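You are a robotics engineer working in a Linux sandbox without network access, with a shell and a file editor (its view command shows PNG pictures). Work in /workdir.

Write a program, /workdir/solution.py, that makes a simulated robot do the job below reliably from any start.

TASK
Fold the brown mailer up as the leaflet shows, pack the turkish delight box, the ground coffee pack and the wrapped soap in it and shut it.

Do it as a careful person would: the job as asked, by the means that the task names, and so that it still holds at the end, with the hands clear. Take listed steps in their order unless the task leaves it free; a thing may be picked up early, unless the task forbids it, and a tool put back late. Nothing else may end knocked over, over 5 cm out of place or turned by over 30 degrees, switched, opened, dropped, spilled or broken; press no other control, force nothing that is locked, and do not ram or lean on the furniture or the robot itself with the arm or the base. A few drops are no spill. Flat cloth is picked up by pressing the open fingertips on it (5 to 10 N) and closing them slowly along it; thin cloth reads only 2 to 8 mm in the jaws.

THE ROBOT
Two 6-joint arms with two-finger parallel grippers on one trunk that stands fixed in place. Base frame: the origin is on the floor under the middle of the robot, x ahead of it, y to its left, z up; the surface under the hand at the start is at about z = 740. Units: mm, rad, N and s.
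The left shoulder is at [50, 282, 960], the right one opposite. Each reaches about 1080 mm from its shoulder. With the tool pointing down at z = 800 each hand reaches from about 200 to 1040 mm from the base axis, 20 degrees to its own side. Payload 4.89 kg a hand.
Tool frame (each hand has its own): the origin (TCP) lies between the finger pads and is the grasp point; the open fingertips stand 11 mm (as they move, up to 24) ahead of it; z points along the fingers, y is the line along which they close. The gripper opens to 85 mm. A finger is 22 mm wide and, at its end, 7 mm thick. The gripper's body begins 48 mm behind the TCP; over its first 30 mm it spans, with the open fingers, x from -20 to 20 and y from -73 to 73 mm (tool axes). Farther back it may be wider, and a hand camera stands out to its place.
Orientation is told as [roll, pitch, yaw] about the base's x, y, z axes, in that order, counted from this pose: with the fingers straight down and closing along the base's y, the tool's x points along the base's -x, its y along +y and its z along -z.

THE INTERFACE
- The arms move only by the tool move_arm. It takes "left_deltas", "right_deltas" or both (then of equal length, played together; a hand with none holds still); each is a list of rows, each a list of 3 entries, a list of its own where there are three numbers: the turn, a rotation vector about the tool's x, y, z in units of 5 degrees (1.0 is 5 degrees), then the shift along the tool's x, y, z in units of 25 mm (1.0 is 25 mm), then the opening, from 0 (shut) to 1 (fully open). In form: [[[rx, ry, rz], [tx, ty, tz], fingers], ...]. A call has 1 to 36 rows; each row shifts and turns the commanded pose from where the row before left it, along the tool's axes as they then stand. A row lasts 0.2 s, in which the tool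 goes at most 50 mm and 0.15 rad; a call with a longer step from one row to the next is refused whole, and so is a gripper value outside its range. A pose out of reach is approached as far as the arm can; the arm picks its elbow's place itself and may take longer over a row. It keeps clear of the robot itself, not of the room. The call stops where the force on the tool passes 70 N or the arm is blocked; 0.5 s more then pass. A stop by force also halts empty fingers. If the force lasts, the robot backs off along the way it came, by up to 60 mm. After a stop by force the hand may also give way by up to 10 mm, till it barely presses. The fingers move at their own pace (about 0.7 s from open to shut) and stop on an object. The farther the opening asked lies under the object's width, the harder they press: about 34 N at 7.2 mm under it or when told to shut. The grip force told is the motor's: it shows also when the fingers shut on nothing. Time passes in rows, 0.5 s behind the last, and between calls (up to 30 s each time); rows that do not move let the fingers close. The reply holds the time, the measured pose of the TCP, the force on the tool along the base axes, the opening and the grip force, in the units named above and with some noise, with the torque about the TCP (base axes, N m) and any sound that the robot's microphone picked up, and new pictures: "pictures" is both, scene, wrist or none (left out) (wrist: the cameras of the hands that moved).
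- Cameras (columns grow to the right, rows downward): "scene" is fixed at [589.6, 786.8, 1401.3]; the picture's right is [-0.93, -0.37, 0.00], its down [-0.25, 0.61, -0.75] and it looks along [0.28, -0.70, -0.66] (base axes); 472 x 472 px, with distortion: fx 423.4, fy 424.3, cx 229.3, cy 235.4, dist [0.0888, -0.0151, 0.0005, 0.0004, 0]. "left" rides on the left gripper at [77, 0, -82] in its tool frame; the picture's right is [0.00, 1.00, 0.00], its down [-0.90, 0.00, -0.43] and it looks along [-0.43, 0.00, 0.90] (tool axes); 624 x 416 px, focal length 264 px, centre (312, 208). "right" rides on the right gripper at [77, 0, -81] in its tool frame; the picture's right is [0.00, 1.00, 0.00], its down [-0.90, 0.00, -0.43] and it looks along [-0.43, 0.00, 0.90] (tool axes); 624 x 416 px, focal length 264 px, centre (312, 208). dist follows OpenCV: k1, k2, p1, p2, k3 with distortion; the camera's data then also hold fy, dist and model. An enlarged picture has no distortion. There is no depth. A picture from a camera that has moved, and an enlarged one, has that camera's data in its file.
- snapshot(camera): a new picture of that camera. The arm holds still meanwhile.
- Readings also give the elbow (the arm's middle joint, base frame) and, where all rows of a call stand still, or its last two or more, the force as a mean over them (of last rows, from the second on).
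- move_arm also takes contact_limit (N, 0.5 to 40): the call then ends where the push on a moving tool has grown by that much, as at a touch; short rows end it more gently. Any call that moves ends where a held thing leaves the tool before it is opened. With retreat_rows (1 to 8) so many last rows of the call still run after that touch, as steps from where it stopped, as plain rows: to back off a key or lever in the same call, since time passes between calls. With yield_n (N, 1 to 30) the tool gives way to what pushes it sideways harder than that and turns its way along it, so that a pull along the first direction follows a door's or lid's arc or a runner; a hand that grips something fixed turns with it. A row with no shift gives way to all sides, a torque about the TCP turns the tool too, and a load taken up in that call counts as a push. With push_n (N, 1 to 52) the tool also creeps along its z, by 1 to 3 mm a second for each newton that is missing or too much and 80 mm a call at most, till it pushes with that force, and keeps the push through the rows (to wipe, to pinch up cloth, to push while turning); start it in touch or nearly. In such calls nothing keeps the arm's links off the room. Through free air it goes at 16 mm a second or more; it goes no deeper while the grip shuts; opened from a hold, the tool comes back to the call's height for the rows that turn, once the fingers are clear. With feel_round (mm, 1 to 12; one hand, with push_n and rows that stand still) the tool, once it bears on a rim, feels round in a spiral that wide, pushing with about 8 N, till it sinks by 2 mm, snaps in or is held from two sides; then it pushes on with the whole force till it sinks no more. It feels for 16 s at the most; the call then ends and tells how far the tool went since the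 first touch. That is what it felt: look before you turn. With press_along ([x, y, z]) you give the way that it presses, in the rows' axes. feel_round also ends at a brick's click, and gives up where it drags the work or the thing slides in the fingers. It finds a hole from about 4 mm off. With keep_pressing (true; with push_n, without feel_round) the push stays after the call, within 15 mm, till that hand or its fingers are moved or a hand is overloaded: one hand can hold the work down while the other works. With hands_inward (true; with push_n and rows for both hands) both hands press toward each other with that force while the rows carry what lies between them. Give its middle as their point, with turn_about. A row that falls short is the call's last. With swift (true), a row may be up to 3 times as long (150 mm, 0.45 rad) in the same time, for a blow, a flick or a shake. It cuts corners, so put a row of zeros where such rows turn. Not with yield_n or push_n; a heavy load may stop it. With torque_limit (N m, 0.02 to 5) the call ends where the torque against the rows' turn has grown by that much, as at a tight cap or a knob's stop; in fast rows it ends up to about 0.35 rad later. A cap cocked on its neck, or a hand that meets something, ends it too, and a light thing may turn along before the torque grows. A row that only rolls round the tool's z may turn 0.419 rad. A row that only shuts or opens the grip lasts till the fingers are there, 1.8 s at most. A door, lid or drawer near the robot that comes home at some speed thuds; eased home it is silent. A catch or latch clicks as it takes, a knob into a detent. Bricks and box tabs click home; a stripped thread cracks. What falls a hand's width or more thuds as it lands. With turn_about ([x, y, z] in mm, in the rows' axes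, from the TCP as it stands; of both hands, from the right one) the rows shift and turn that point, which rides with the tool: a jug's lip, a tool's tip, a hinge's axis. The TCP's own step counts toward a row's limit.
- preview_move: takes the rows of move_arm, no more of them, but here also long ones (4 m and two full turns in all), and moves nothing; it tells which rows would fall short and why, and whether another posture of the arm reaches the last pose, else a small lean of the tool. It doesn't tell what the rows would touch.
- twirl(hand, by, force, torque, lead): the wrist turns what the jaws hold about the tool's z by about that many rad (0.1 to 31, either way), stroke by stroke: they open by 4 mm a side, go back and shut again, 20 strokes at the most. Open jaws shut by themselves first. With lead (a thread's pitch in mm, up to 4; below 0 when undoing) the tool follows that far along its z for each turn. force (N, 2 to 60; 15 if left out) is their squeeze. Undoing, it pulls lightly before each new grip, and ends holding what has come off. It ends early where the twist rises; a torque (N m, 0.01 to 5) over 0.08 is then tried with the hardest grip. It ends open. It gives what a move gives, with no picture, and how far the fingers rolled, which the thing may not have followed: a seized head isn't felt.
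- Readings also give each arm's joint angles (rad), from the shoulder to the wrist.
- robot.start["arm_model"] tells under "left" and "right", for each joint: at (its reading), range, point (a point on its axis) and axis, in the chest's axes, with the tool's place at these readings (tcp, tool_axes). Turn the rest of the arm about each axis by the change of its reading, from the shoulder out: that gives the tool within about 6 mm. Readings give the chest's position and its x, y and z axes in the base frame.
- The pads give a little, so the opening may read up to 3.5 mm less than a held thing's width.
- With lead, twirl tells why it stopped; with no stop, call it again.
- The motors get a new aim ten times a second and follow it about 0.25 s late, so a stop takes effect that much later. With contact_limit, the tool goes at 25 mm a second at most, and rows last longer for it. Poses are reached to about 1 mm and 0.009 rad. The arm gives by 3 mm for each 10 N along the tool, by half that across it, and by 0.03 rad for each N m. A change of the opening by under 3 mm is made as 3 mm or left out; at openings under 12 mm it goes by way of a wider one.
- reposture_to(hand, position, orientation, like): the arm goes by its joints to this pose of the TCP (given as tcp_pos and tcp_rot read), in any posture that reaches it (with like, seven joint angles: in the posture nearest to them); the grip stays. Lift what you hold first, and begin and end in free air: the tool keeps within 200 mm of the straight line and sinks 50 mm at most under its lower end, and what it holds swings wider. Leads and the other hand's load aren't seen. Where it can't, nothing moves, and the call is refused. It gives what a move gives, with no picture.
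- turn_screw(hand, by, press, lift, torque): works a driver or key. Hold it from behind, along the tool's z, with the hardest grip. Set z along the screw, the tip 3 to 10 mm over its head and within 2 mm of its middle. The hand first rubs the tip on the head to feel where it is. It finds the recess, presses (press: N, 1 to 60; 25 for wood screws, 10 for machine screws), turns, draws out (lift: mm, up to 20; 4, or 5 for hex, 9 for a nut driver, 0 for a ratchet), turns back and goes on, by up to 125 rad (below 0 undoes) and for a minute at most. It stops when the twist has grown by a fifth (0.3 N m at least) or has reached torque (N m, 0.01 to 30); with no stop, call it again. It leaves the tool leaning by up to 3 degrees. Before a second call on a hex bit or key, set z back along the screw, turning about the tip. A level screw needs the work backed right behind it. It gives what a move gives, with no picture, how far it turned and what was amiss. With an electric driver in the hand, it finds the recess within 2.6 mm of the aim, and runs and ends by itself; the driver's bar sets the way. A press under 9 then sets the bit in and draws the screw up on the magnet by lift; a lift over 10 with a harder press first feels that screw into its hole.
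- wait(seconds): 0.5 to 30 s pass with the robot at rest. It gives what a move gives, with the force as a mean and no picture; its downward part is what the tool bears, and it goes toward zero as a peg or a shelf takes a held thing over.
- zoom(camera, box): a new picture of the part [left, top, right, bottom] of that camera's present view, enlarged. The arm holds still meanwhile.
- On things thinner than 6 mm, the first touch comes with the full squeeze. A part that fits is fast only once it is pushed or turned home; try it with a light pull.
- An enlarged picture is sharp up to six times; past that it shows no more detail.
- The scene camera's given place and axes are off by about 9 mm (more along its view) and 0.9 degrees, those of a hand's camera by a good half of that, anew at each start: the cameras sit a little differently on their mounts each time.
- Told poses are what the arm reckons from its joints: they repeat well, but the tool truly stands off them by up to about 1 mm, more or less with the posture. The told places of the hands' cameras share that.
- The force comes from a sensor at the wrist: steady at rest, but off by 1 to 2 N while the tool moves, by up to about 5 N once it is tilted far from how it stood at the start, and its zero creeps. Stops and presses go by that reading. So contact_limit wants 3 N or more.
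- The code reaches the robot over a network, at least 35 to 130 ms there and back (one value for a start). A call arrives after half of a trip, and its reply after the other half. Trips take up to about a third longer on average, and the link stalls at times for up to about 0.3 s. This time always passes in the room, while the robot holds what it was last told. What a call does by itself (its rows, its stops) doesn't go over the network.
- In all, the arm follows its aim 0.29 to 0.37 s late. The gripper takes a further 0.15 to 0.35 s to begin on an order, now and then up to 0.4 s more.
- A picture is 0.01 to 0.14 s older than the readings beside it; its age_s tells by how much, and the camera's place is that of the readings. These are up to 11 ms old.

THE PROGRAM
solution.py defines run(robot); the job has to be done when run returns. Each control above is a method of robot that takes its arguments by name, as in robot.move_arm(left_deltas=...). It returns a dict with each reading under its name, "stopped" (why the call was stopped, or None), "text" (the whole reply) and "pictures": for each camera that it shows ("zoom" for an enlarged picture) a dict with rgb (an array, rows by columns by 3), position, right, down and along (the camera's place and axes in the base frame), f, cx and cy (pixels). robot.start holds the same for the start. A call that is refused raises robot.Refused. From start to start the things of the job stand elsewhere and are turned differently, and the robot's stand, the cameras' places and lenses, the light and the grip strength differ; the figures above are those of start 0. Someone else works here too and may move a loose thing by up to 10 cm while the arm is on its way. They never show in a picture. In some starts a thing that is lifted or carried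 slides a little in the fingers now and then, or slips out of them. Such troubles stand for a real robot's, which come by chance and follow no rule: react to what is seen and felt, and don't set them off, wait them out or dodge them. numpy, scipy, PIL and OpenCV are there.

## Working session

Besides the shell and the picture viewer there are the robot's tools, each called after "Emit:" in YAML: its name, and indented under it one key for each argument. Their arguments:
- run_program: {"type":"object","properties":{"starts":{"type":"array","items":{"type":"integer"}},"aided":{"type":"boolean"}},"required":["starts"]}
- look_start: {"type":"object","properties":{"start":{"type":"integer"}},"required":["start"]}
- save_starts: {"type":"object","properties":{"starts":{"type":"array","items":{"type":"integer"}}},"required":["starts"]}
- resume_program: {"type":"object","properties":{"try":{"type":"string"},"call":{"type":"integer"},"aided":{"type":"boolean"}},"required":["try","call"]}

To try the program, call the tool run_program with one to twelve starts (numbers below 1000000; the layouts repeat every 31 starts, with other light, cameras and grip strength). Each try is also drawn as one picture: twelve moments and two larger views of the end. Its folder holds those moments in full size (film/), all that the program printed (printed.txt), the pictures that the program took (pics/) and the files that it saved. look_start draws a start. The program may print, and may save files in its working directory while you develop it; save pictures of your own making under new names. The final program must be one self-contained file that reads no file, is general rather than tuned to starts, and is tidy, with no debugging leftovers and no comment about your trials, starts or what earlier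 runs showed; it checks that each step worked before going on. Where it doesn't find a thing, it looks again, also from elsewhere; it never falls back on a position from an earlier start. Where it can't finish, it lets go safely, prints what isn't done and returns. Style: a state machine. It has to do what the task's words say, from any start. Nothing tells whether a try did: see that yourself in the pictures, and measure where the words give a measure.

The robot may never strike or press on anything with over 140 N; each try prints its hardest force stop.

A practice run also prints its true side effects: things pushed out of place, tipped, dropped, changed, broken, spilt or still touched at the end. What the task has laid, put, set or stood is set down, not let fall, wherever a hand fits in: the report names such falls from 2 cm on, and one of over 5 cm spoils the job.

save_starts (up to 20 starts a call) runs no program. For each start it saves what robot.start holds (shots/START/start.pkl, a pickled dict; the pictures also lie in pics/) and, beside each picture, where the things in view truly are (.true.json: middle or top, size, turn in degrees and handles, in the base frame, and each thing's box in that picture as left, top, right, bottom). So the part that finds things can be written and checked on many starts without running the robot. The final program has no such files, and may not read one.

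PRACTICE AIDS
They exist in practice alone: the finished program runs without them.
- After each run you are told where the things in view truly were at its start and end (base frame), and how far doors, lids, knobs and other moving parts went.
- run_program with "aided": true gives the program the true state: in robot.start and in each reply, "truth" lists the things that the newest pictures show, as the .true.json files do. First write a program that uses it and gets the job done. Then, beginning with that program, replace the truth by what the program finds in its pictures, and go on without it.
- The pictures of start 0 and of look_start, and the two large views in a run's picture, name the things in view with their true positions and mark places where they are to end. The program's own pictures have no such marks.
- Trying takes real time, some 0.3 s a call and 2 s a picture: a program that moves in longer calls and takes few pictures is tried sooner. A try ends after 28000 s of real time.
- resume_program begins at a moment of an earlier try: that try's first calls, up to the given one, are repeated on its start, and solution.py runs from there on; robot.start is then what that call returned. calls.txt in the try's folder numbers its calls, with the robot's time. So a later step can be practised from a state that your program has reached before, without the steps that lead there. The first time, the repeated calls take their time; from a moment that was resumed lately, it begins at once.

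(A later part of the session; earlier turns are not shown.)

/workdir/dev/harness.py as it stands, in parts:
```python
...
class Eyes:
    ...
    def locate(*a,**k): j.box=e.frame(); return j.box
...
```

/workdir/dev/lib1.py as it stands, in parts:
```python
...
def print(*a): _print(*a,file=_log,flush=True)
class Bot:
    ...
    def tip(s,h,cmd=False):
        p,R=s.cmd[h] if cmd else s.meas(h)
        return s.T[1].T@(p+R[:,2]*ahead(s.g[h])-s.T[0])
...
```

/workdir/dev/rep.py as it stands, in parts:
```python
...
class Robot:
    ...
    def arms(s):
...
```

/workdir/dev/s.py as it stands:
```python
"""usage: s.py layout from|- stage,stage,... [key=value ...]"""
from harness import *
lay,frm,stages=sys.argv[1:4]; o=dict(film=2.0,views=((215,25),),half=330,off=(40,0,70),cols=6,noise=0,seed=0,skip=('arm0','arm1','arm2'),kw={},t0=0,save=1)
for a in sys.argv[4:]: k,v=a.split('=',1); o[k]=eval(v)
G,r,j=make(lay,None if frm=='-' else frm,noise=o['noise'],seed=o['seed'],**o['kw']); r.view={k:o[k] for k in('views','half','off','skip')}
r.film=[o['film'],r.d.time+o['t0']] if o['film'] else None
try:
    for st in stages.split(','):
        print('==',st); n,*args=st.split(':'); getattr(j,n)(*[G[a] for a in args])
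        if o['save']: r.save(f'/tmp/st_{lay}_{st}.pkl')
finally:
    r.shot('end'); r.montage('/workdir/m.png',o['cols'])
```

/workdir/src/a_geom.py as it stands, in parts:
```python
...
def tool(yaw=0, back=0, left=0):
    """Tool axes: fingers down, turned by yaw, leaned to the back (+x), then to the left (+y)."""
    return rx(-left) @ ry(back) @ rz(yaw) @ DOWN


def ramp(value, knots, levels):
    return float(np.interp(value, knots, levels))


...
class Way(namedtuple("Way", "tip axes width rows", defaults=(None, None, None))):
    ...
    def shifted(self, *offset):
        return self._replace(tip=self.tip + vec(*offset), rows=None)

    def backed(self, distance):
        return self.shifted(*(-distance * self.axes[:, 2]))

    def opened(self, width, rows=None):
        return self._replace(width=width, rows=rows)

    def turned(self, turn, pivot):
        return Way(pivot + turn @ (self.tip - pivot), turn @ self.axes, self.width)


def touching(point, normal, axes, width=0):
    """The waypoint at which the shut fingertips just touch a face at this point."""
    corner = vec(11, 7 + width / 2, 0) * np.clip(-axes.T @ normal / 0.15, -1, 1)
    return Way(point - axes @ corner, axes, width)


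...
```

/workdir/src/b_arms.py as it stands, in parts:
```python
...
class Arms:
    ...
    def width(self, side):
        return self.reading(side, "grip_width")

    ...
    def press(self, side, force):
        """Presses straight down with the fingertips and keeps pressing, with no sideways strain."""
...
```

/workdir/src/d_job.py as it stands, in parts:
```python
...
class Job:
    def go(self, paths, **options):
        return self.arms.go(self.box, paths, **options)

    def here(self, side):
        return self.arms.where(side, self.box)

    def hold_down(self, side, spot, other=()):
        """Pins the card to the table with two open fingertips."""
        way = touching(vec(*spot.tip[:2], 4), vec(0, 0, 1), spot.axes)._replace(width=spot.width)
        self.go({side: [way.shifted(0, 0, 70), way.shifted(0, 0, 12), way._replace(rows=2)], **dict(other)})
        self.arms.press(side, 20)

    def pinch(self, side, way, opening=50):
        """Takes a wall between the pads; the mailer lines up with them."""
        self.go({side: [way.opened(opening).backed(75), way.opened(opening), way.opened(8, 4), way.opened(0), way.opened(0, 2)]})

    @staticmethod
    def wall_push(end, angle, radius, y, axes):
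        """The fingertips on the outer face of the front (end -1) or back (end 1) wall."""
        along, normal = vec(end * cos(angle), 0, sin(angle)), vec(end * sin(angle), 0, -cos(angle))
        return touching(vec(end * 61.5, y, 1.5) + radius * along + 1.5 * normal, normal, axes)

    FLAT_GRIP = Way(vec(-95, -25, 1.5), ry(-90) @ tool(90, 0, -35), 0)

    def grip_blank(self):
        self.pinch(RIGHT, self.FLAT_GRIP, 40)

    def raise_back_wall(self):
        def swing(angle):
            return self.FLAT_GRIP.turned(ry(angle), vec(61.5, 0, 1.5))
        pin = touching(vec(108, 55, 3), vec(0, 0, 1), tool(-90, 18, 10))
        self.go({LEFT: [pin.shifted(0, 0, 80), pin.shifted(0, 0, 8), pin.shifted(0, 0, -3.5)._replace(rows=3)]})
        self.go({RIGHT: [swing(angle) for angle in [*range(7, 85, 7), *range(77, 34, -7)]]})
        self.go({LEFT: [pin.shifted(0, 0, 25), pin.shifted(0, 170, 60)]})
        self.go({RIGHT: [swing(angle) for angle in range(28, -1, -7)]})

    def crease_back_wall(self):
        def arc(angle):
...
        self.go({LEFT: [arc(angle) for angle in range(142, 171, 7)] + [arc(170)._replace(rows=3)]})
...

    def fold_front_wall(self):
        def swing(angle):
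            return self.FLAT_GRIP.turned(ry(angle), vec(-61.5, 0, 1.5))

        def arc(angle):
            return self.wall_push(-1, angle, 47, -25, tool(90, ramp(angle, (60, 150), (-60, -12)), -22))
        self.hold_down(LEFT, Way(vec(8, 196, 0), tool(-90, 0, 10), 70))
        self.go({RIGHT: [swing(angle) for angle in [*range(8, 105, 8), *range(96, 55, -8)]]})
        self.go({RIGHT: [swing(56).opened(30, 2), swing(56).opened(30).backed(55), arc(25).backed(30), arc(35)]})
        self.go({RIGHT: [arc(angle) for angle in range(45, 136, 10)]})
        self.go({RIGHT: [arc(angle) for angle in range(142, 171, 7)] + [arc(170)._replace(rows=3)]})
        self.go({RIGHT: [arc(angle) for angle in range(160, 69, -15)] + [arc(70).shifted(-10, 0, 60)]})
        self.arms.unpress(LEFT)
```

```bash
cd /workdir/dev; python3 - <<'E'
import re
p='/workdir/src/d_job.py'; s=open(p).read()
a=s.index('    def crease_back_wall'); b=s.index('    def fold_front_wall')
s=s[:a]+'''    def crease_back_wall(self):
        def arc(angle):
            axes = tool(-90, ramp(angle, (40, 100, 150), (0, 22, 0)), ramp(angle, (60, 110, 150), (48, 30, 8)))
            return self.wall_push(1, angle, ramp(angle, (90, 125), (130, 48)), ramp(angle, (80, 120), (118, 5)), axes)
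        self.go({LEFT: [arc(10).shifted(0, 70, 90), arc(10).shifted(0, 50, 10), arc(10)]})
        self.go({LEFT: [arc(angle) for angle in range(17, 137, 7)]})
        self.go({LEFT: [arc(angle) for angle in range(142, 171, 7)] + [arc(170)._replace(rows=3)]})
        self.go({LEFT: [arc(angle) for angle in range(160, 79, -10)] + [arc(80).shifted(0, 90, 0)]})

'''+s[b:]
s=s.replace("tool(-90, 25, 20))","tool(-90, 18, 10))").replace("pin.shifted(0, 190, 90)","pin.shifted(0, 170, 60)")
open(p,'w').write(s)
E
time python3 s.py far - grip_blank,raise_back_wall,crease_back_wall,fold_front_wall film=0 | cut -c1-330;  python3 s.py nom - grip_blank,raise_back_wall,crease_back_wall,fold_front_wall film=2.0 | cut -c1-330
```

```text
== grip_blank
  5.8 L20 (745.1,320.1,-0.0) th-0.0 tilt0  | r.pada/FW:34 r.padb/FW:34
== raise_back_wall
  9.5 L37 (745.2,320.1,0.0) th-0.0 tilt0  | r.pada/FW:34 r.padb/FW:34 l.pada/BW:11
 13.6 L38 (756.5,320.2,35.5) th-0.0 tilt35 BW=34 | r.pada/FW:35 r.padb/FW:34 l.pada/BW:12 right REACH:0.99
 14.9 L39 (756.5,320.1,35.5) th0.0 tilt35 BW=34 | r.pada/FW:34 r.padb/FW:34
 16.2 L40 (745.2,320.1,0.0) th0.0 tilt0 BW=33 | r.pada/FW:34 r.padb/FW:34
== crease_back_wall
 18.5 L46 (745.2,320.1,0.0) th0.0 tilt0 BW=33 | r.pada/FW:34 r.padb/FW:34 left REACH:1.03
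 22.4 L47 (745.7,317.3,-0.0) th-1.3 tilt0 BW=134 LBE=-5 LLW=3 RBE=-5 | left REACH:0.99 r.pada/FW:35 r.padb/FW:37 l.linkb/LLW:1 l.follb/LLW:7 l.carrierb/LLW:4 l.padb/LID:5 l.padb/BW:9
 24.3 L48 (744.9,318.1,-0.0) th-0.9 tilt0 BW=163 LBE=-90 LLW=3 RBE=-90 | r.pada/FW:37 r.padb/FW:35 l.padb/BW:31
 27.2 L49 (745.3,318.5,-0.0) th-0.7 tilt0 BW=96 LBE=-46 LLW=3 RBE=-46 | r.pada/FW:34 r.padb/FW:35 l.padb/BW:21 l.padb/LID:4 left REACH:1.00
== fold_front_wall
 29.3 L15 (745.3,318.5,-0.0) th-0.7 tilt0 BW=96 LBE=-46 LLW=3 RBE=-46 | left REACH:1.00 r.pada/FW:34 r.padb/FW:34
 30.8 L16 (745.3,318.5,0.0) th-0.7 tilt0 BW=96 LBE=-46 LLW=3 RBE=-46 | r.pada/FW:34 r.padb/FW:34 l.pada/LIW:10 l.padb/LIW:10
 34.9 L58 (745.4,318.7,0.1) th-0.7 tilt0 FW=56 BW=95 LBE=-46 LLW=3 RBE=-46 | r.pada/FW:34 r.padb/FW:35 l.pada/LIW:10 l.padb/LIW:10
 37.2 L59 (745.4,318.7,0.0) th-0.7 tilt0 FW=53 BW=95 LBE=-46 LLW=3 RBE=-46 | l.pada/LIW:10 l.padb/LIW:10
 39.5 L60 (751.3,318.7,-0.0) th0.9 tilt0 FW=127 BW=95 LBE=-46 LLW=3 RBE=-46 | l.pada/LIW:10 l.padb/LIW:11 r.padb/FW:6
 41.4 L61 (755.9,318.7,-0.0) th2.1 tilt0 FW=161 BW=95 LFE=-90 LBE=-45 LLW=3 RFE=-90 RBE=-45 | r.padb/FW:35 l.pada/LIW:22 l.padb/LIW:15
 43.5 L62 (756.1,318.7,0.0) th2.1 tilt0 FW=93 BW=95 LFE=-46 LBE=-45 LLW=3 RFE=-46 RBE=-45 | r.padb/FW:12 l.pada/LIW:10 l.padb/LIW:10
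 44.6 L63 (756.1,318.7,-0.0) th2.1 tilt0 FW=93 BW=94 LFE=-46 LBE=-45 LLW=3 RFE=-46 RBE=-45 | l.pada/LIW:5 l.padb/LIW:5
== grip_blank
  5.8 L20 (645.1,225.1,-0.0) th-0.0 tilt0  | r.pada/FW:34 r.padb/FW:34
== raise_back_wall
  9.5 L37 (645.2,225.1,0.0) th-0.0 tilt0  | r.pada/FW:34 r.padb/FW:34 l.pada/BW:11
 13.6 L38 (656.5,225.2,35.5) th-0.0 tilt35 BW=34 | r.pada/FW:35 r.padb/FW:34 l.pada/BW:12
 14.9 L39 (656.5,225.1,35.5) th0.0 tilt35 BW=34 | r.pada/FW:34 r.padb/FW:34
 16.2 L40 (645.2,225.1,0.0) th0.0 tilt0 BW=33 | r.pada/FW:34 r.padb/FW:34
== crease_back_wall
 18.5 L46 (645.2,225.1,0.0) th0.0 tilt0 BW=33 | r.pada/FW:34 r.padb/FW:34
 22.4 L47 (645.7,222.4,-0.0) th-1.3 tilt0 BW=134 LBE=-5 LLW=2 RBE=-5 | r.pada/FW:35 r.padb/FW:36 l.linkb/LLW:1 l.follb/LLW:5 l.carrierb/LLW:4 l.coupb/LLW:1 l.padb/LID:5 l.padb/BW:9
 24.3 L48 (644.9,223.1,-0.0) th-0.9 tilt0 BW=163 LBE=-90 LLW=2 RBE=-90 | r.pada/FW:37 r.padb/FW:35 l.padb/BW:31
 27.2 L49 (645.3,223.6,-0.0) th-0.7 tilt0 BW=96 LBE=-46 LLW=2 RBE=-46 | r.pada/FW:35 r.padb/FW:34 l.padb/BW:21 l.padb/LID:4
== fold_front_wall
 29.3 L15 (645.3,223.6,-0.0) th-0.7 tilt0 BW=96 LBE=-46 LLW=2 RBE=-46 | r.pada/FW:34 r.padb/FW:34
 30.8 L16 (645.3,223.6,0.0) th-0.7 tilt0 BW=96 LBE=-46 LLW=2 RBE=-46 | r.pada/FW:34 r.padb/FW:34 l.pada/LIW:10 l.padb/LIW:10
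 34.9 L58 (645.4,223.7,0.1) th-0.6 tilt0 FW=56 BW=95 LBE=-46 LLW=2 RBE=-46 | r.pada/FW:34 r.padb/FW:35 l.pada/LIW:10 l.padb/LIW:10
 37.2 L59 (645.4,223.7,0.0) th-0.6 tilt0 FW=53 BW=95 LBE=-46 LLW=2 RBE=-46 | l.pada/LIW:10 l.padb/LIW:10
 39.5 L60 (651.2,223.7,-0.0) th0.9 tilt0 FW=127 BW=95 LBE=-46 LLW=2 RBE=-46 | l.pada/LIW:10 l.padb/LIW:11 r.padb/FW:5
 41.4 L61 (655.8,223.8,-0.0) th2.1 tilt0 FW=161 BW=95 LFE=-90 LBE=-45 LLW=2 RFE=-90 RBE=-46 | r.padb/FW:35 l.pada/LIW:10 l.padb/LIW:10
 43.5 L62 (656.0,223.8,0.0) th2.2 tilt0 FW=93 BW=95 LFE=-46 LBE=-45 LLW=2 RFE=-46 RBE=-45 | r.padb/FW:12 l.pada/LIW:10 l.padb/LIW:10
 44.6 L63 (656.1,223.8,-0.0) th2.2 tilt0 FW=93 BW=95 LFE=-46 LBE=-45 LLW=2 RFE=-46 RBE=-45 | l.pada/LIW:5 l.padb/LIW:5
real	0m9.238s
user	0m9.203s
sys	0m0.109s
```

View /workdir/m.png

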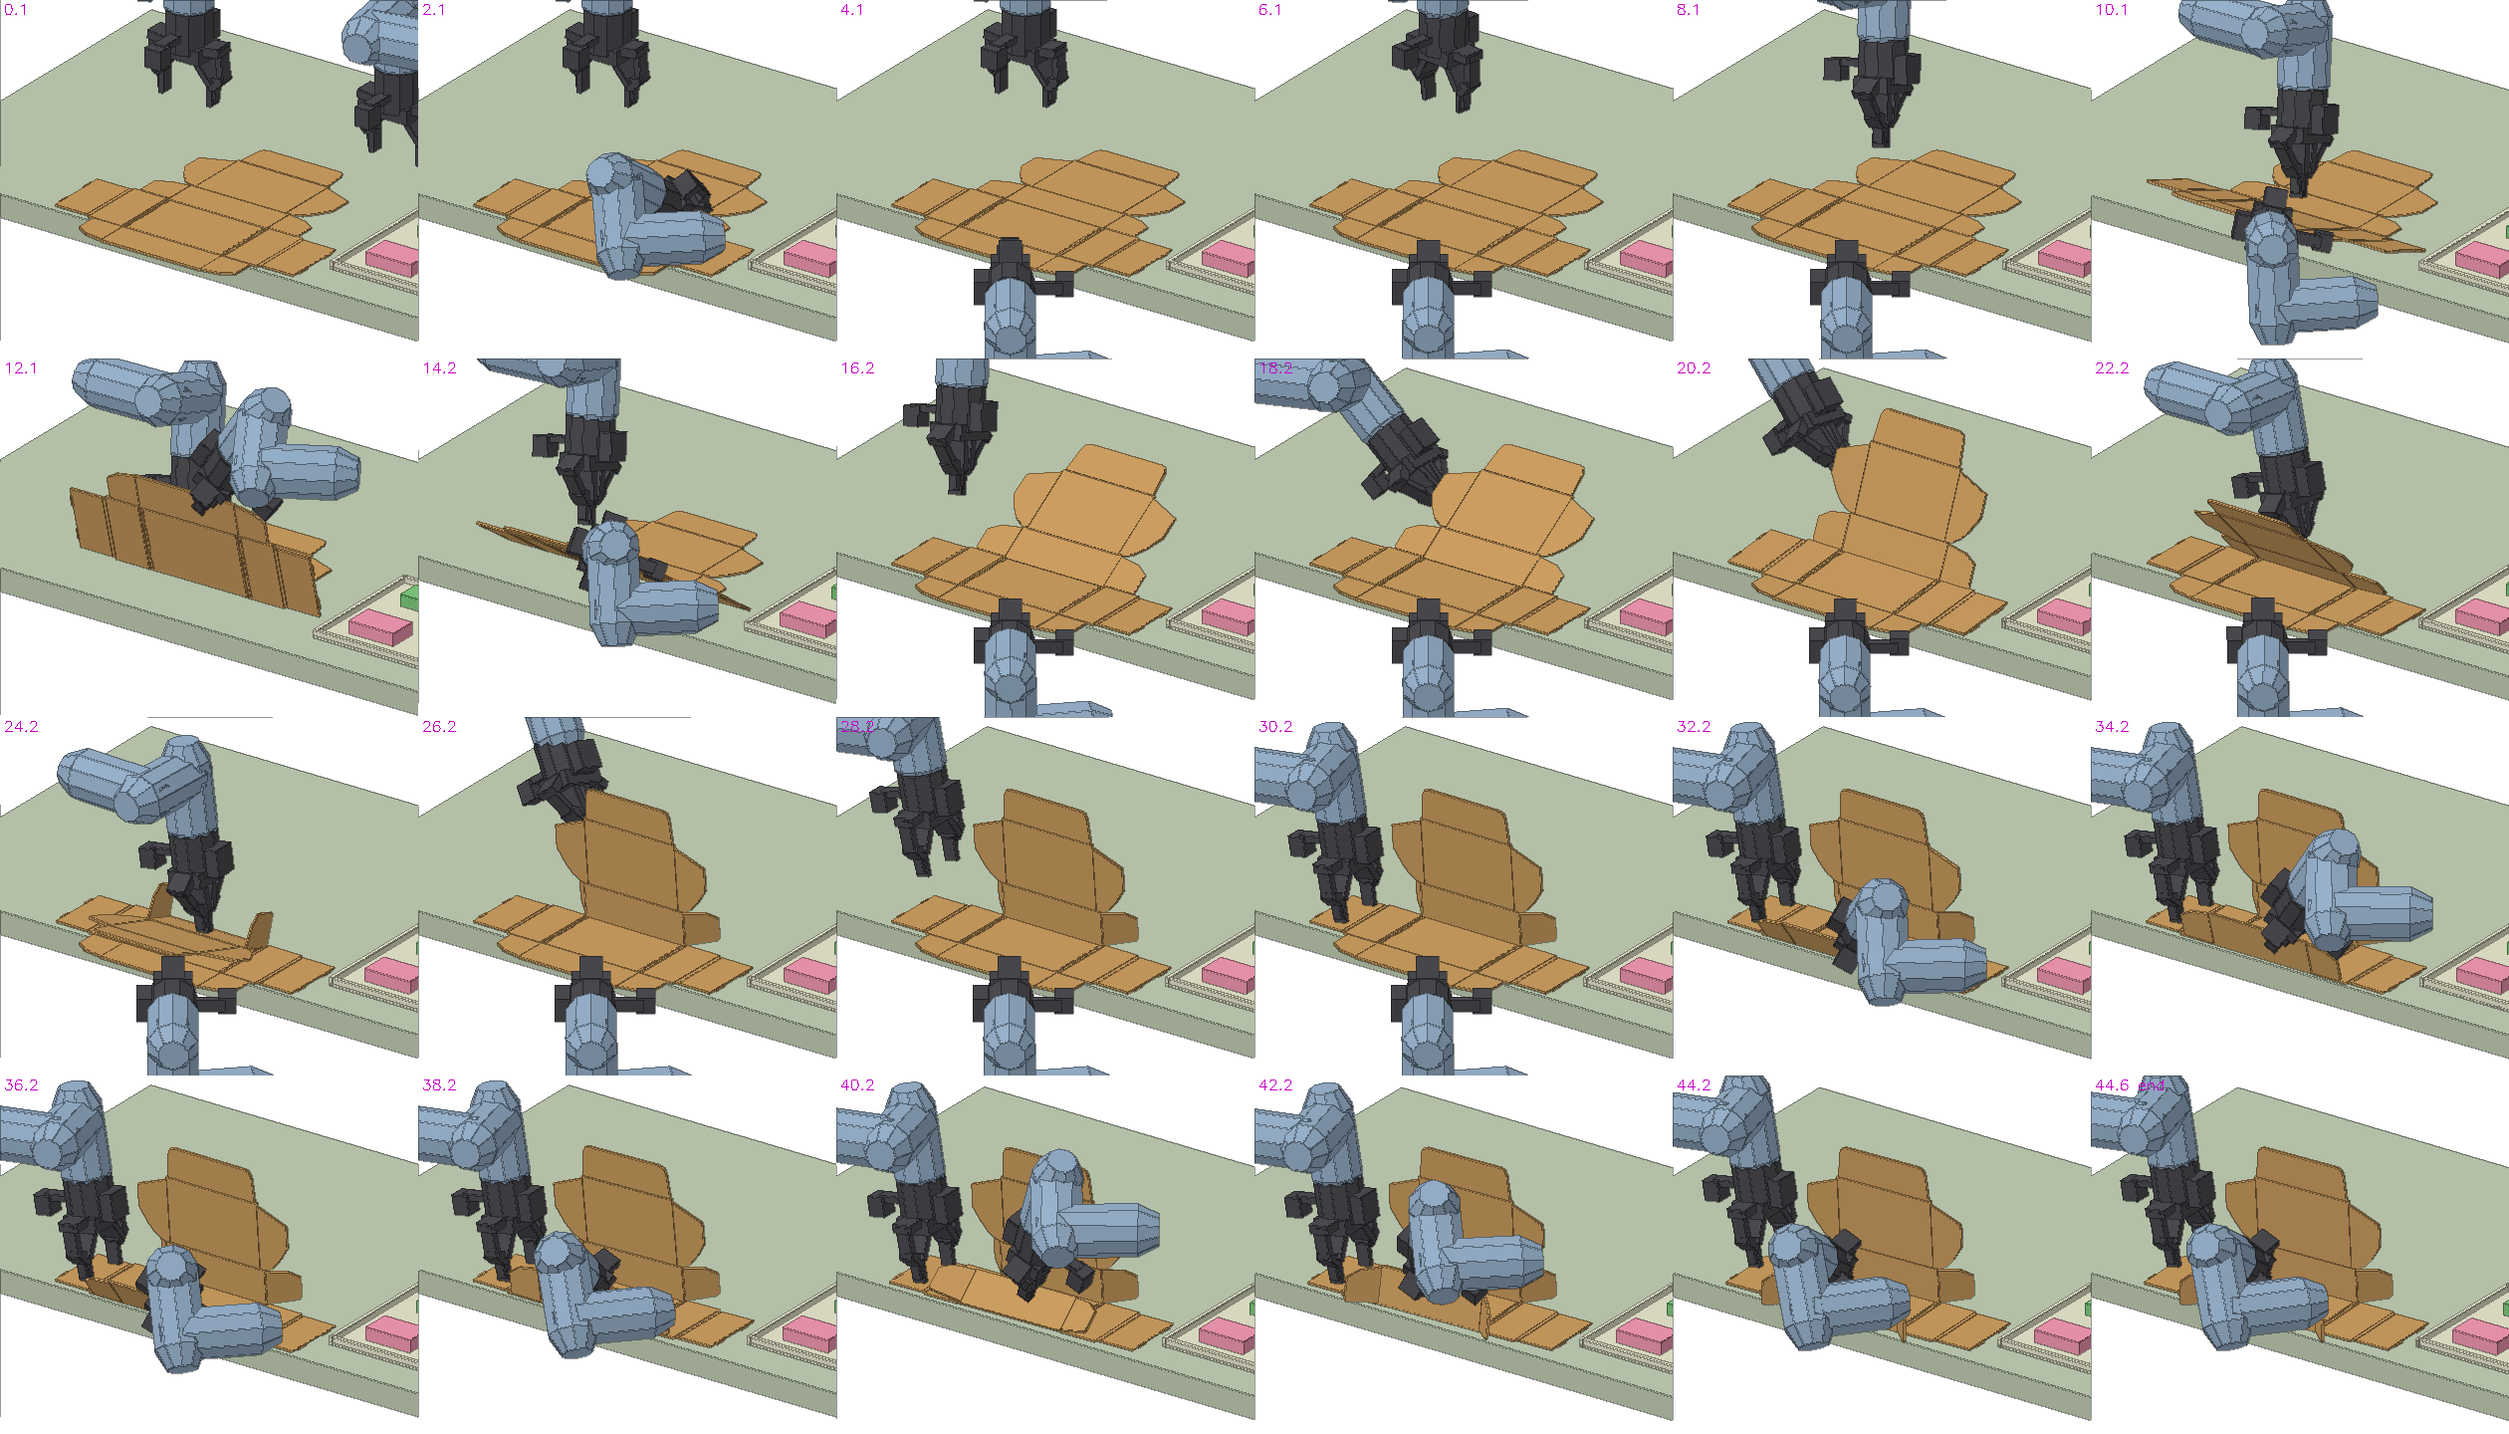

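```bash
cd /workdir/dev; python3 - <<'E'
p='/workdir/src/d_job.py'; s=open(p).read()
s=s.replace("self.arms.press(side, 20)","self.arms.press(side, 32)")
s=s.replace("arc(10).shifted(0, 70, 90), arc(10).shifted(0, 50, 10), arc(10)","arc(17).shifted(-20, 70, 50), arc(17).shifted(0, 50, 0), arc(17)").replace("range(17, 137, 7)","range(24, 137, 7)")
s+='''
    @staticmethod
    def wall_grip(side):
        return Way(vec(-61.5, 42 * side, 27), tool(-90 * side, 0, 28 * side), 0)

    def take_front_wall(self, side):
        self.pinch(side, self.wall_grip(side))

    def let_go(self, side):
        way = self.here(side).opened(36, 2)
        self.go({side: [way, way.opened(36).backed(60), way.shifted(0, 110 * side, 110)]})

    def fold_ear(self, side, end):
        def arc(angle):
            along = vec(-end * sin(angle), side * cos(angle), 0)
            normal = vec(end * cos(angle), side * sin(angle), 0)
            if end > 0:
                height, axes = 15, tool(-90 * side, ramp(angle, (0, 90, 160), (0, -10, -28)), side * ramp(angle, (90, 160), (35, 20)))
            else:
                height, axes = 28, tool(-90 * side, 0, side * ramp(angle, (90, 160), (25, 12)))
            way = touching(vec(end * 61.5, 95 * side, 0) + 38 * along + 1.5 * normal, normal, axes)
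            return way._replace(tip=vec(*way.tip[:2], height))
        start = arc(0).shifted(62 * end, -8 * side, 0)
        self.go({side: [start.shifted(0, 60 * side, 80), start.shifted(0, 30 * side, 0), start]})
        self.go({side: [arc(angle) for angle in range(0, 166, 15)] + [arc(165)._replace(rows=2)]})
        self.go({side: [arc(angle) for angle in range(150, 59, -30)] + [arc(60).shifted(0, 50 * side, 50)]})

    def fold_ears(self, side):
        self.locate()
        self.take_front_wall(-side)
        self.locate()
        self.fold_ear(side, -1)
        self.fold_ear(side, 1)

    def roll_side(self, side):
        def face(outer, inner):
            """The point that is pushed on the inner wall, by the directions of the outer and the inner wall."""
            top = min(outer + 90, inner)
            y, z = (vec(98.2, 1.5) + 63.2 * vec(cos(outer), sin(outer)) + 6.6 * vec(cos(top), sin(top))
                    + 46 * vec(cos(inner), sin(inner)) + 1.5 * vec(sin(inner), -cos(inner)))
            return vec(0, y * side, z)

        def curl(outer, inner, lean, width, pad):
            axes = tool(0, -15, lean * side)
            return Way(face(outer, inner) + side * axes[:, 1] * (width / 2 + pad), axes, width)

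        def clamp(inner):
            lean = ramp(inner, (195, 270), (30, 0))
            return curl(90, inner, lean, (100 - abs(face(90, inner)[1])) / cos(lean), 0)
        grip = self.wall_grip(-side)
        tilted = [grip.turned(rx(angle * side), vec(0, -99 * side, 0)) for angle in (5, 10)]
        under = Way(vec(0, 205 * side, 16), tool(0, -15, 50 * side), 0)
        self.go({-side: tilted, side: [under.shifted(0, 60 * side, 60), under.shifted(0, 55 * side, 0)]})
        self.go({side: [under]})
        self.go({-side: [tilted[0], grip], side: [curl(20, 20, 50, 0, 7)]})
        self.go({side: [curl(40, 40, 48, 0, 7), curl(60, 60, 45, 0, 7), curl(78, 80, 42, 0, 7), curl(90, 105, 40, 20, 7),
                        curl(90, 130, 36, 50, 7), curl(90, 155, 32, 64, 4), curl(90, 172, 30, 62, 0)]}, step=20)
        for a in ((185, 200, 215), (230, 240), (250,), (260,), (270,)):
            self.go({side: [clamp(inner)._replace(rows=2) for inner in a]})
        self.go({side: [clamp(270).opened(0, 2), clamp(270).opened(0, 2)]})
        print(self.arms.width(side))
        self.go({side: [clamp(270).opened(30, 2), clamp(270).opened(30).backed(70)]})
'''
open(p,'w').write(s)
E
python3 s.py nom - grip_blank,raise_back_wall,crease_back_wall,fold_front_wall film=0 | tail -1;  python3 s.py nom fold_front_wall fold_ears:LEFT,let_go:RIGHT,fold_ears:RIGHT film=1.8 | cut -c1-330
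```

```text
 44.4 L63 (653.0,223.6,-0.0) th1.3 tilt0 FW=94 BW=95 LFE=-46 LBE=-45 LLW=3 RFE=-46 RBE=-45 | l.pada/LIW:11 l.padb/LIW:11
== fold_ears:LEFT
 47.9 L20 (653.0,223.6,-0.0) th1.3 tilt0 FW=90 BW=95 LFE=-46 LBE=-45 LLW=3 RFE=-46 RBE=-45 | r.pada/FW:34 r.padb/FW:34
 49.6 L87 (653.0,223.6,-0.0) th1.3 tilt0 FW=90 BW=95 LFE=-46 LBE=-45 LLW=3 RFE=-46 RBE=-45 | r.pada/FW:34 r.padb/FW:34
 52.9 L88 (651.0,224.3,-0.0) th2.7 tilt0 FW=90 BW=94 LFE=162 LBE=-45 LLW=3 RFE=-46 RBE=-45 | r.pada/FW:37 r.padb/FW:35 l.carriera/LFE:1 l.pada/LFE:2 l.padb/LFE:2 l.carrierb/LFE:2 l.follb/FW:5
 54.4 L89 (652.9,223.6,-0.0) th1.4 tilt0 FW=90 BW=93 LFE=94 LBE=-45 LLW=3 RFE=-46 RBE=-45 | l.follb/FW:1 r.pada/FW:35 r.padb/FW:34 l.carrierb/LFE:2 l.padb/LFE:1
 56.1 L87 (652.9,223.6,-0.0) th1.4 tilt0 FW=90 BW=93 LFE=94 LBE=-45 LLW=3 RFE=-45 RBE=-45 | r.pada/FW:34 r.padb/FW:34
 59.4 L88 (654.2,220.4,0.2) th0.4 tilt0 FW=90 BW=85 LFE=125 LBE=156 LLW=107 RFE=-45 RBE=-45 | r.pada/FW:47 r.padb/FW:36 l.carrierb/LBE:26 l.follb/LBE:17 r.drvb/LID:1 l.padb/LBE:43 l.pack/LLW:10 l.pada/LBE:2 l.follb/LFE:0 l.coupb/LFE:7 l.drvb/FW:9 l.palm/LLW:2 l.drvb/LFE:6 l.folla/LLW:1
 61.3 L89 (653.1,221.9,0.3) th1.2 tilt0 FW=90 BW=85 LFE=94 LBE=88 LLW=55 RFE=-45 RBE=-45 | r.pada/FW:35 r.padb/FW:34 l.drvb/LFE:2 l.palm/LLW:2 l.pada/LBE:1 l.coupb/LFE:6 l.follb/LFE:0 l.pack/LLW:0
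== let_go:RIGHT
 63.0 L74 (653.1,221.9,0.3) th1.2 tilt0 FW=90 BW=85 LFE=94 LBE=88 LLW=55 RFE=-45 RBE=-45 | 
== fold_ears:RIGHT
 65.9 L20 (653.1,221.9,0.2) th1.2 tilt0 FW=90 BW=86 LFE=93 LBE=88 LLW=56 RFE=-45 RBE=-44 | l.pada/FW:34 l.padb/FW:34
 67.2 L87 (653.1,221.9,0.2) th1.2 tilt0 FW=90 BW=86 LFE=93 LBE=88 LLW=56 RFE=-45 RBE=-44 | l.pada/FW:34 l.padb/FW:34
 70.5 L88 (651.2,221.0,0.1) th-0.2 tilt0 FW=90 BW=86 LFE=93 LBE=87 LLW=56 RFE=162 RBE=-44 | l.pada/FW:35 l.padb/FW:37 r.carrierb/RFE:3 r.padb/RFE:1 r.pada/RFE:2 r.carriera/RFE:2 r.folla/FW:10
 72.0 L89 (653.0,221.9,0.2) th1.1 tilt0 FW=90 BW=87 LFE=93 LBE=87 LLW=56 RFE=94 RBE=-44 | l.pada/FW:34 l.padb/FW:35 r.folla/FW:2 r.carriera/RFE:2 r.pada/RFE:1
 73.7 L87 (653.0,221.9,0.2) th1.1 tilt0 FW=90 BW=87 LFE=93 LBE=87 LLW=56 RFE=94 RBE=-44 | l.pada/FW:34 l.padb/FW:34
 77.1 L88 (653.9,223.4,0.0) th1.9 tilt0 FW=90 BW=71 LFE=93 LBE=87 LLW=56 RFE=126 RBE=152 RLW=35 | l.pada/FW:35 l.padb/FW:38 r.carriera/RBE:8 r.folla/RBE:12 r.pada/RBE:2 r.padb/RBE:2 r.drvb/RLW:11 r.pada/ROW:7 r.folla/RFE:1 r.coupa/RFE:3 r.drva/FW:11 r.drva/RFE:5
 79.0 L89 (653.2,222.5,0.1) th1.3 tilt0 FW=90 BW=84 LFE=93 LBE=87 LLW=56 RFE=94 RBE=84 RLW=31 | l.pada/FW:34 l.padb/FW:35 r.drva/RFE:5 r.padb/RBE:1 r.coupa/RFE:3 r.folla/RFE:3 r.drvb/RLW:1
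```

View /workdir/m.png

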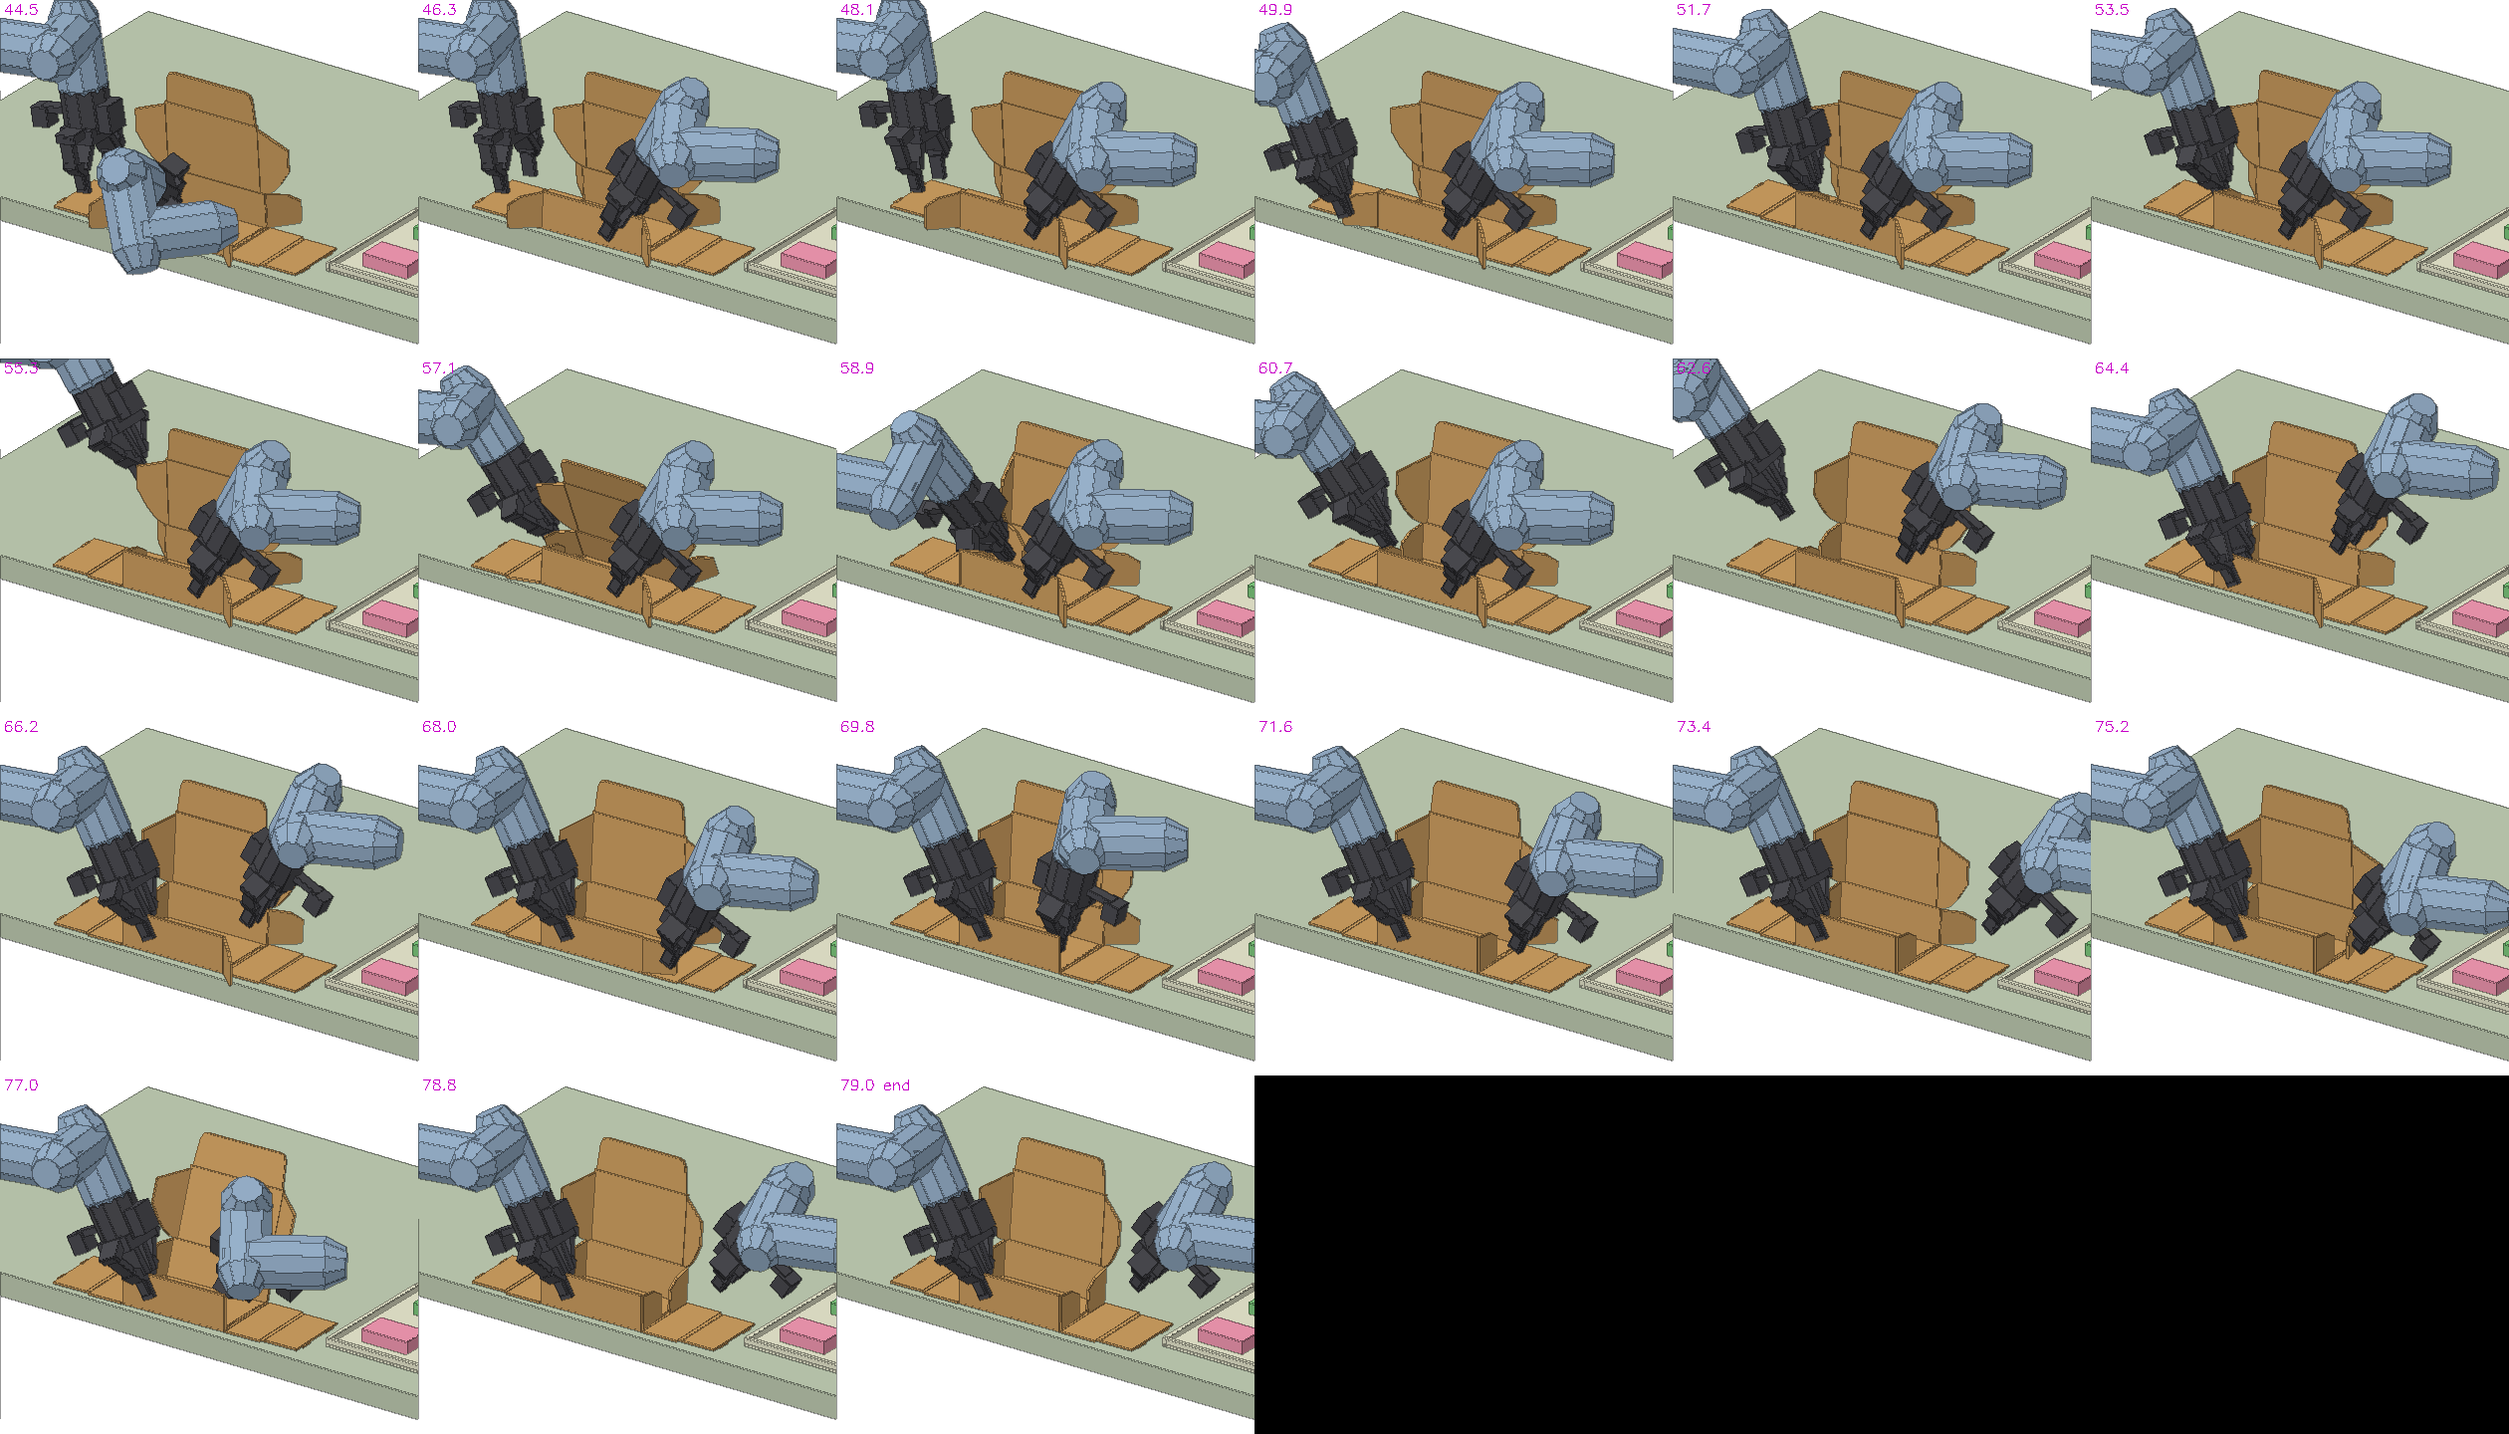

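```bash
cd /workdir/dev; python3 - <<'E'
p='/workdir/src/d_job.py'; s=open(p).read()
s=s.replace("height, axes = 15, tool(-90 * side, ramp(angle, (0, 90, 160), (0, -10, -28)), side * ramp(angle, (90, 160), (35, 20)))","height, axes = 14, tool(0, ramp(angle, (30, 150), (0, -20)), side * ramp(angle, (90, 160), (45, 15)))")
s=s.replace("height, axes = 28, tool(-90 * side, 0, side * ramp(angle, (90, 160), (25, 12)))","height, axes = 28, tool(0, 0, side * ramp(angle, (90, 160), (25, 10)))")
open(p,'w').write(s)
E
python3 s.py nom fold_front_wall fold_ears:LEFT,let_go:RIGHT,fold_ears:RIGHT film=0 | cut -c1-330; python3 s.py nom fold_ears:RIGHT roll_side:RIGHT film=0.9 views='((185,12),)' half=230 off='(0,-60,70)' | cut -c1-400
```

```text
== fold_ears:LEFT
 47.9 L20 (653.0,223.6,-0.0) th1.3 tilt0 FW=90 BW=95 LFE=-46 LBE=-45 LLW=3 RFE=-46 RBE=-45 | r.pada/FW:34 r.padb/FW:34
 51.2 L87 (653.0,223.6,-0.0) th1.3 tilt0 FW=90 BW=95 LFE=-46 LBE=-45 LLW=3 RFE=-46 RBE=-45 | r.pada/FW:34 r.padb/FW:34
 54.5 L88 (652.7,223.6,-0.0) th1.4 tilt0 FW=90 BW=94 LFE=164 LBE=-45 LLW=3 RFE=-46 RBE=-45 | r.pada/FW:35 r.padb/FW:35 l.pada/LFE:1 l.padb/LFE:1 l.carrierb/LFE:3
 56.0 L89 (652.9,223.6,-0.0) th1.4 tilt0 FW=90 BW=94 LFE=96 LBE=-45 LLW=3 RFE=-45 RBE=-45 | r.pada/FW:35 r.padb/FW:34 l.padb/LFE:1
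 57.9 L87 (652.9,223.6,-0.0) th1.4 tilt0 FW=90 BW=94 LFE=96 LBE=-45 LLW=3 RFE=-45 RBE=-45 | r.pada/FW:34 r.padb/FW:34
 61.2 L88 (654.1,222.2,0.2) th0.5 tilt0 FW=90 BW=83 LFE=96 LBE=157 LLW=131 RFE=-45 RBE=-45 | r.pada/FW:37 r.padb/FW:35 l.pada/LBE:5 l.follb/LBE:7 l.padb/LBE:8 l.drvb/LLW:7 l.linkb/LFE:1 l.palm/LLW:3
 63.1 L89 (653.1,223.2,-0.0) th1.2 tilt0 FW=90 BW=84 LFE=85 LBE=89 LLW=60 RFE=-45 RBE=-42 | r.pada/FW:37 r.padb/FW:35 l.palm/LLW:2 l.padb/LBE:2 l.body/LLW:1 l.linka/LFE:9 l.drvb/LLW:0
== let_go:RIGHT
 64.8 L74 (653.1,223.2,-0.0) th1.3 tilt0 FW=90 BW=84 LFE=85 LBE=89 LLW=60 RFE=-45 RBE=-42 | 
== fold_ears:RIGHT
 69.3 L20 (653.1,223.2,-0.0) th1.3 tilt0 FW=90 BW=84 LFE=86 LBE=89 LLW=60 RFE=-45 RBE=-42 | l.pada/FW:34 l.padb/FW:34
 72.6 L87 (653.1,223.2,-0.0) th1.3 tilt0 FW=90 BW=84 LFE=86 LBE=89 LLW=61 RFE=-45 RBE=-42 | l.pada/FW:34 l.padb/FW:34
 75.9 L88 (652.8,223.2,-0.0) th1.1 tilt0 FW=90 BW=85 LFE=86 LBE=89 LLW=61 RFE=164 RBE=-42 | l.pada/FW:35 l.padb/FW:34 r.padb/RFE:1 r.pada/RFE:1 r.carriera/RFE:2
 77.5 L89 (653.0,223.2,-0.0) th1.2 tilt0 FW=90 BW=85 LFE=86 LBE=88 LLW=61 RFE=96 RBE=-42 | l.pada/FW:34 l.padb/FW:35 r.pada/RFE:1
 79.4 L87 (653.0,223.2,-0.0) th1.2 tilt0 FW=90 BW=85 LFE=86 LBE=88 LLW=61 RFE=96 RBE=-42 | l.pada/FW:34 l.padb/FW:34
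 82.7 L88 (653.6,223.9,-0.0) th1.7 tilt0 FW=90 BW=89 LFE=87 LBE=88 LLW=61 RFE=96 RBE=162 | l.pada/FW:34 l.padb/FW:37 r.pada/RBE:8 r.folla/RBE:13 r.padb/RBE:4 r.linka/RFE:1 r.linkb/RFE:0
 84.6 L89 (653.1,223.4,-0.0) th1.3 tilt0 FW=90 BW=87 LFE=87 LBE=88 LLW=61 RFE=85 RBE=94 | l.pada/FW:35 l.padb/FW:36 r.pada/RBE:1 r.linkb/RFE:10
== roll_side:RIGHT
 85.9 L116 (653.0,225.6,16.4) th1.2 tilt9 FW=90 BW=88 LFE=87 LBE=88 LOW=8 LLW=61 RFE=85 RBE=94 | l.pada/FW:34 l.padb/FW:34 r.padb/trayrim1:8 r.padb/trayrim2:8
 86.6 L117 (652.6,229.8,12.6) th1.3 tilt6 FW=90 BW=88 LFE=87 LBE=88 LOW=5 LLW=61 RFE=85 RBE=94 ROW=2 RWT=5 RIW=4 | l.pada/FW:34 l.padb/FW:35 r.folla/RIW:18
 87.3 L118 (653.0,224.8,0.8) th1.3 tilt0 FW=90 BW=88 LFE=87 LBE=88 LLW=61 RFE=85 RBE=94 ROW=20 RWT=5 RIW=5 | l.pada/FW:34 l.padb/FW:35 r.folla/RIW:6 r.carriera/RIW:1
 90.2 L119 (653.1,224.3,-0.0) th1.4 tilt0 FW=90 BW=88 LFE=87 LBE=88 LLW=62 RFE=90 RBE=94 ROW=90 RWT=77 RIW=8 | l.pada/FW:34 l.padb/FW:34 r.carriera/RIW:2 r.pada/RIW:2
 91.7 L122 (653.2,224.4,-0.0) th1.4 tilt0 FW=90 BW=88 LFE=87 LBE=88 LLW=62 RFE=90 RBE=94 ROW=90 RWT=106 RIW=18 | l.pada/FW:34 l.padb/FW:35 r.pada/RIW:3 r.padb/ROW:5
 92.8 L122 (653.2,224.2,-0.0) th1.4 tilt0 FW=90 BW=88 LFE=87 LBE=88 LLW=62 RFE=90 RBE=94 ROW=90 RWT=106 RIW=44 | l.pada/FW:34 l.padb/FW:34 r.padb/ROW:4 r.pada/RIW:2
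 93.5 L122 (653.2,223.9,-0.0) th1.3 tilt0 FW=90 BW=88 LFE=87 LBE=88 LLW=62 RFE=90 RBE=92 ROW=90 RWT=105 RIW=54 | l.pada/FW:34 l.padb/FW:34 r.padb/ROW:4 r.pada/RIW:6
 94.2 L122 (653.2,223.4,-0.0) th1.2 tilt0 FW=90 BW=88 LFE=87 LBE=88 LLW=62 RFE=90 RBE=90 ROW=89 RWT=86 RIW=81 | l.pada/FW:34 l.padb/FW:34 r.padb/ROW:22 r.pada/RIW:30
 94.9 L122 (653.2,223.5,-0.0) th1.2 tilt0 FW=90 BW=88 LFE=87 LBE=88 LLW=62 RFE=90 RBE=90 ROW=90 RWT=71 RIW=107 | l.pada/FW:34 l.padb/FW:34 r.padb/ROW:20 r.pada/RIW:23
 96.0 L123 (653.2,223.8,-0.0) th1.3 tilt0 FW=90 BW=88 LFE=87 LBE=88 LLW=62 RFE=90 RBE=90 ROW=90 RWT=73 RIW=107 | l.pada/FW:34 l.padb/FW:34 r.padb/ROW:34 r.pada/RIW:36
9.0
 97.1 L125 (653.1,223.9,-0.0) th1.2 tilt0 FW=90 BW=88 LFE=87 LBE=87 LLW=62 RFE=90 RBE=90 ROW=90 RWT=83 RIW=96 | l.pada/FW:34 l.padb/FW:34 r.padb/ROW:13 r.pada/RIW:14
```

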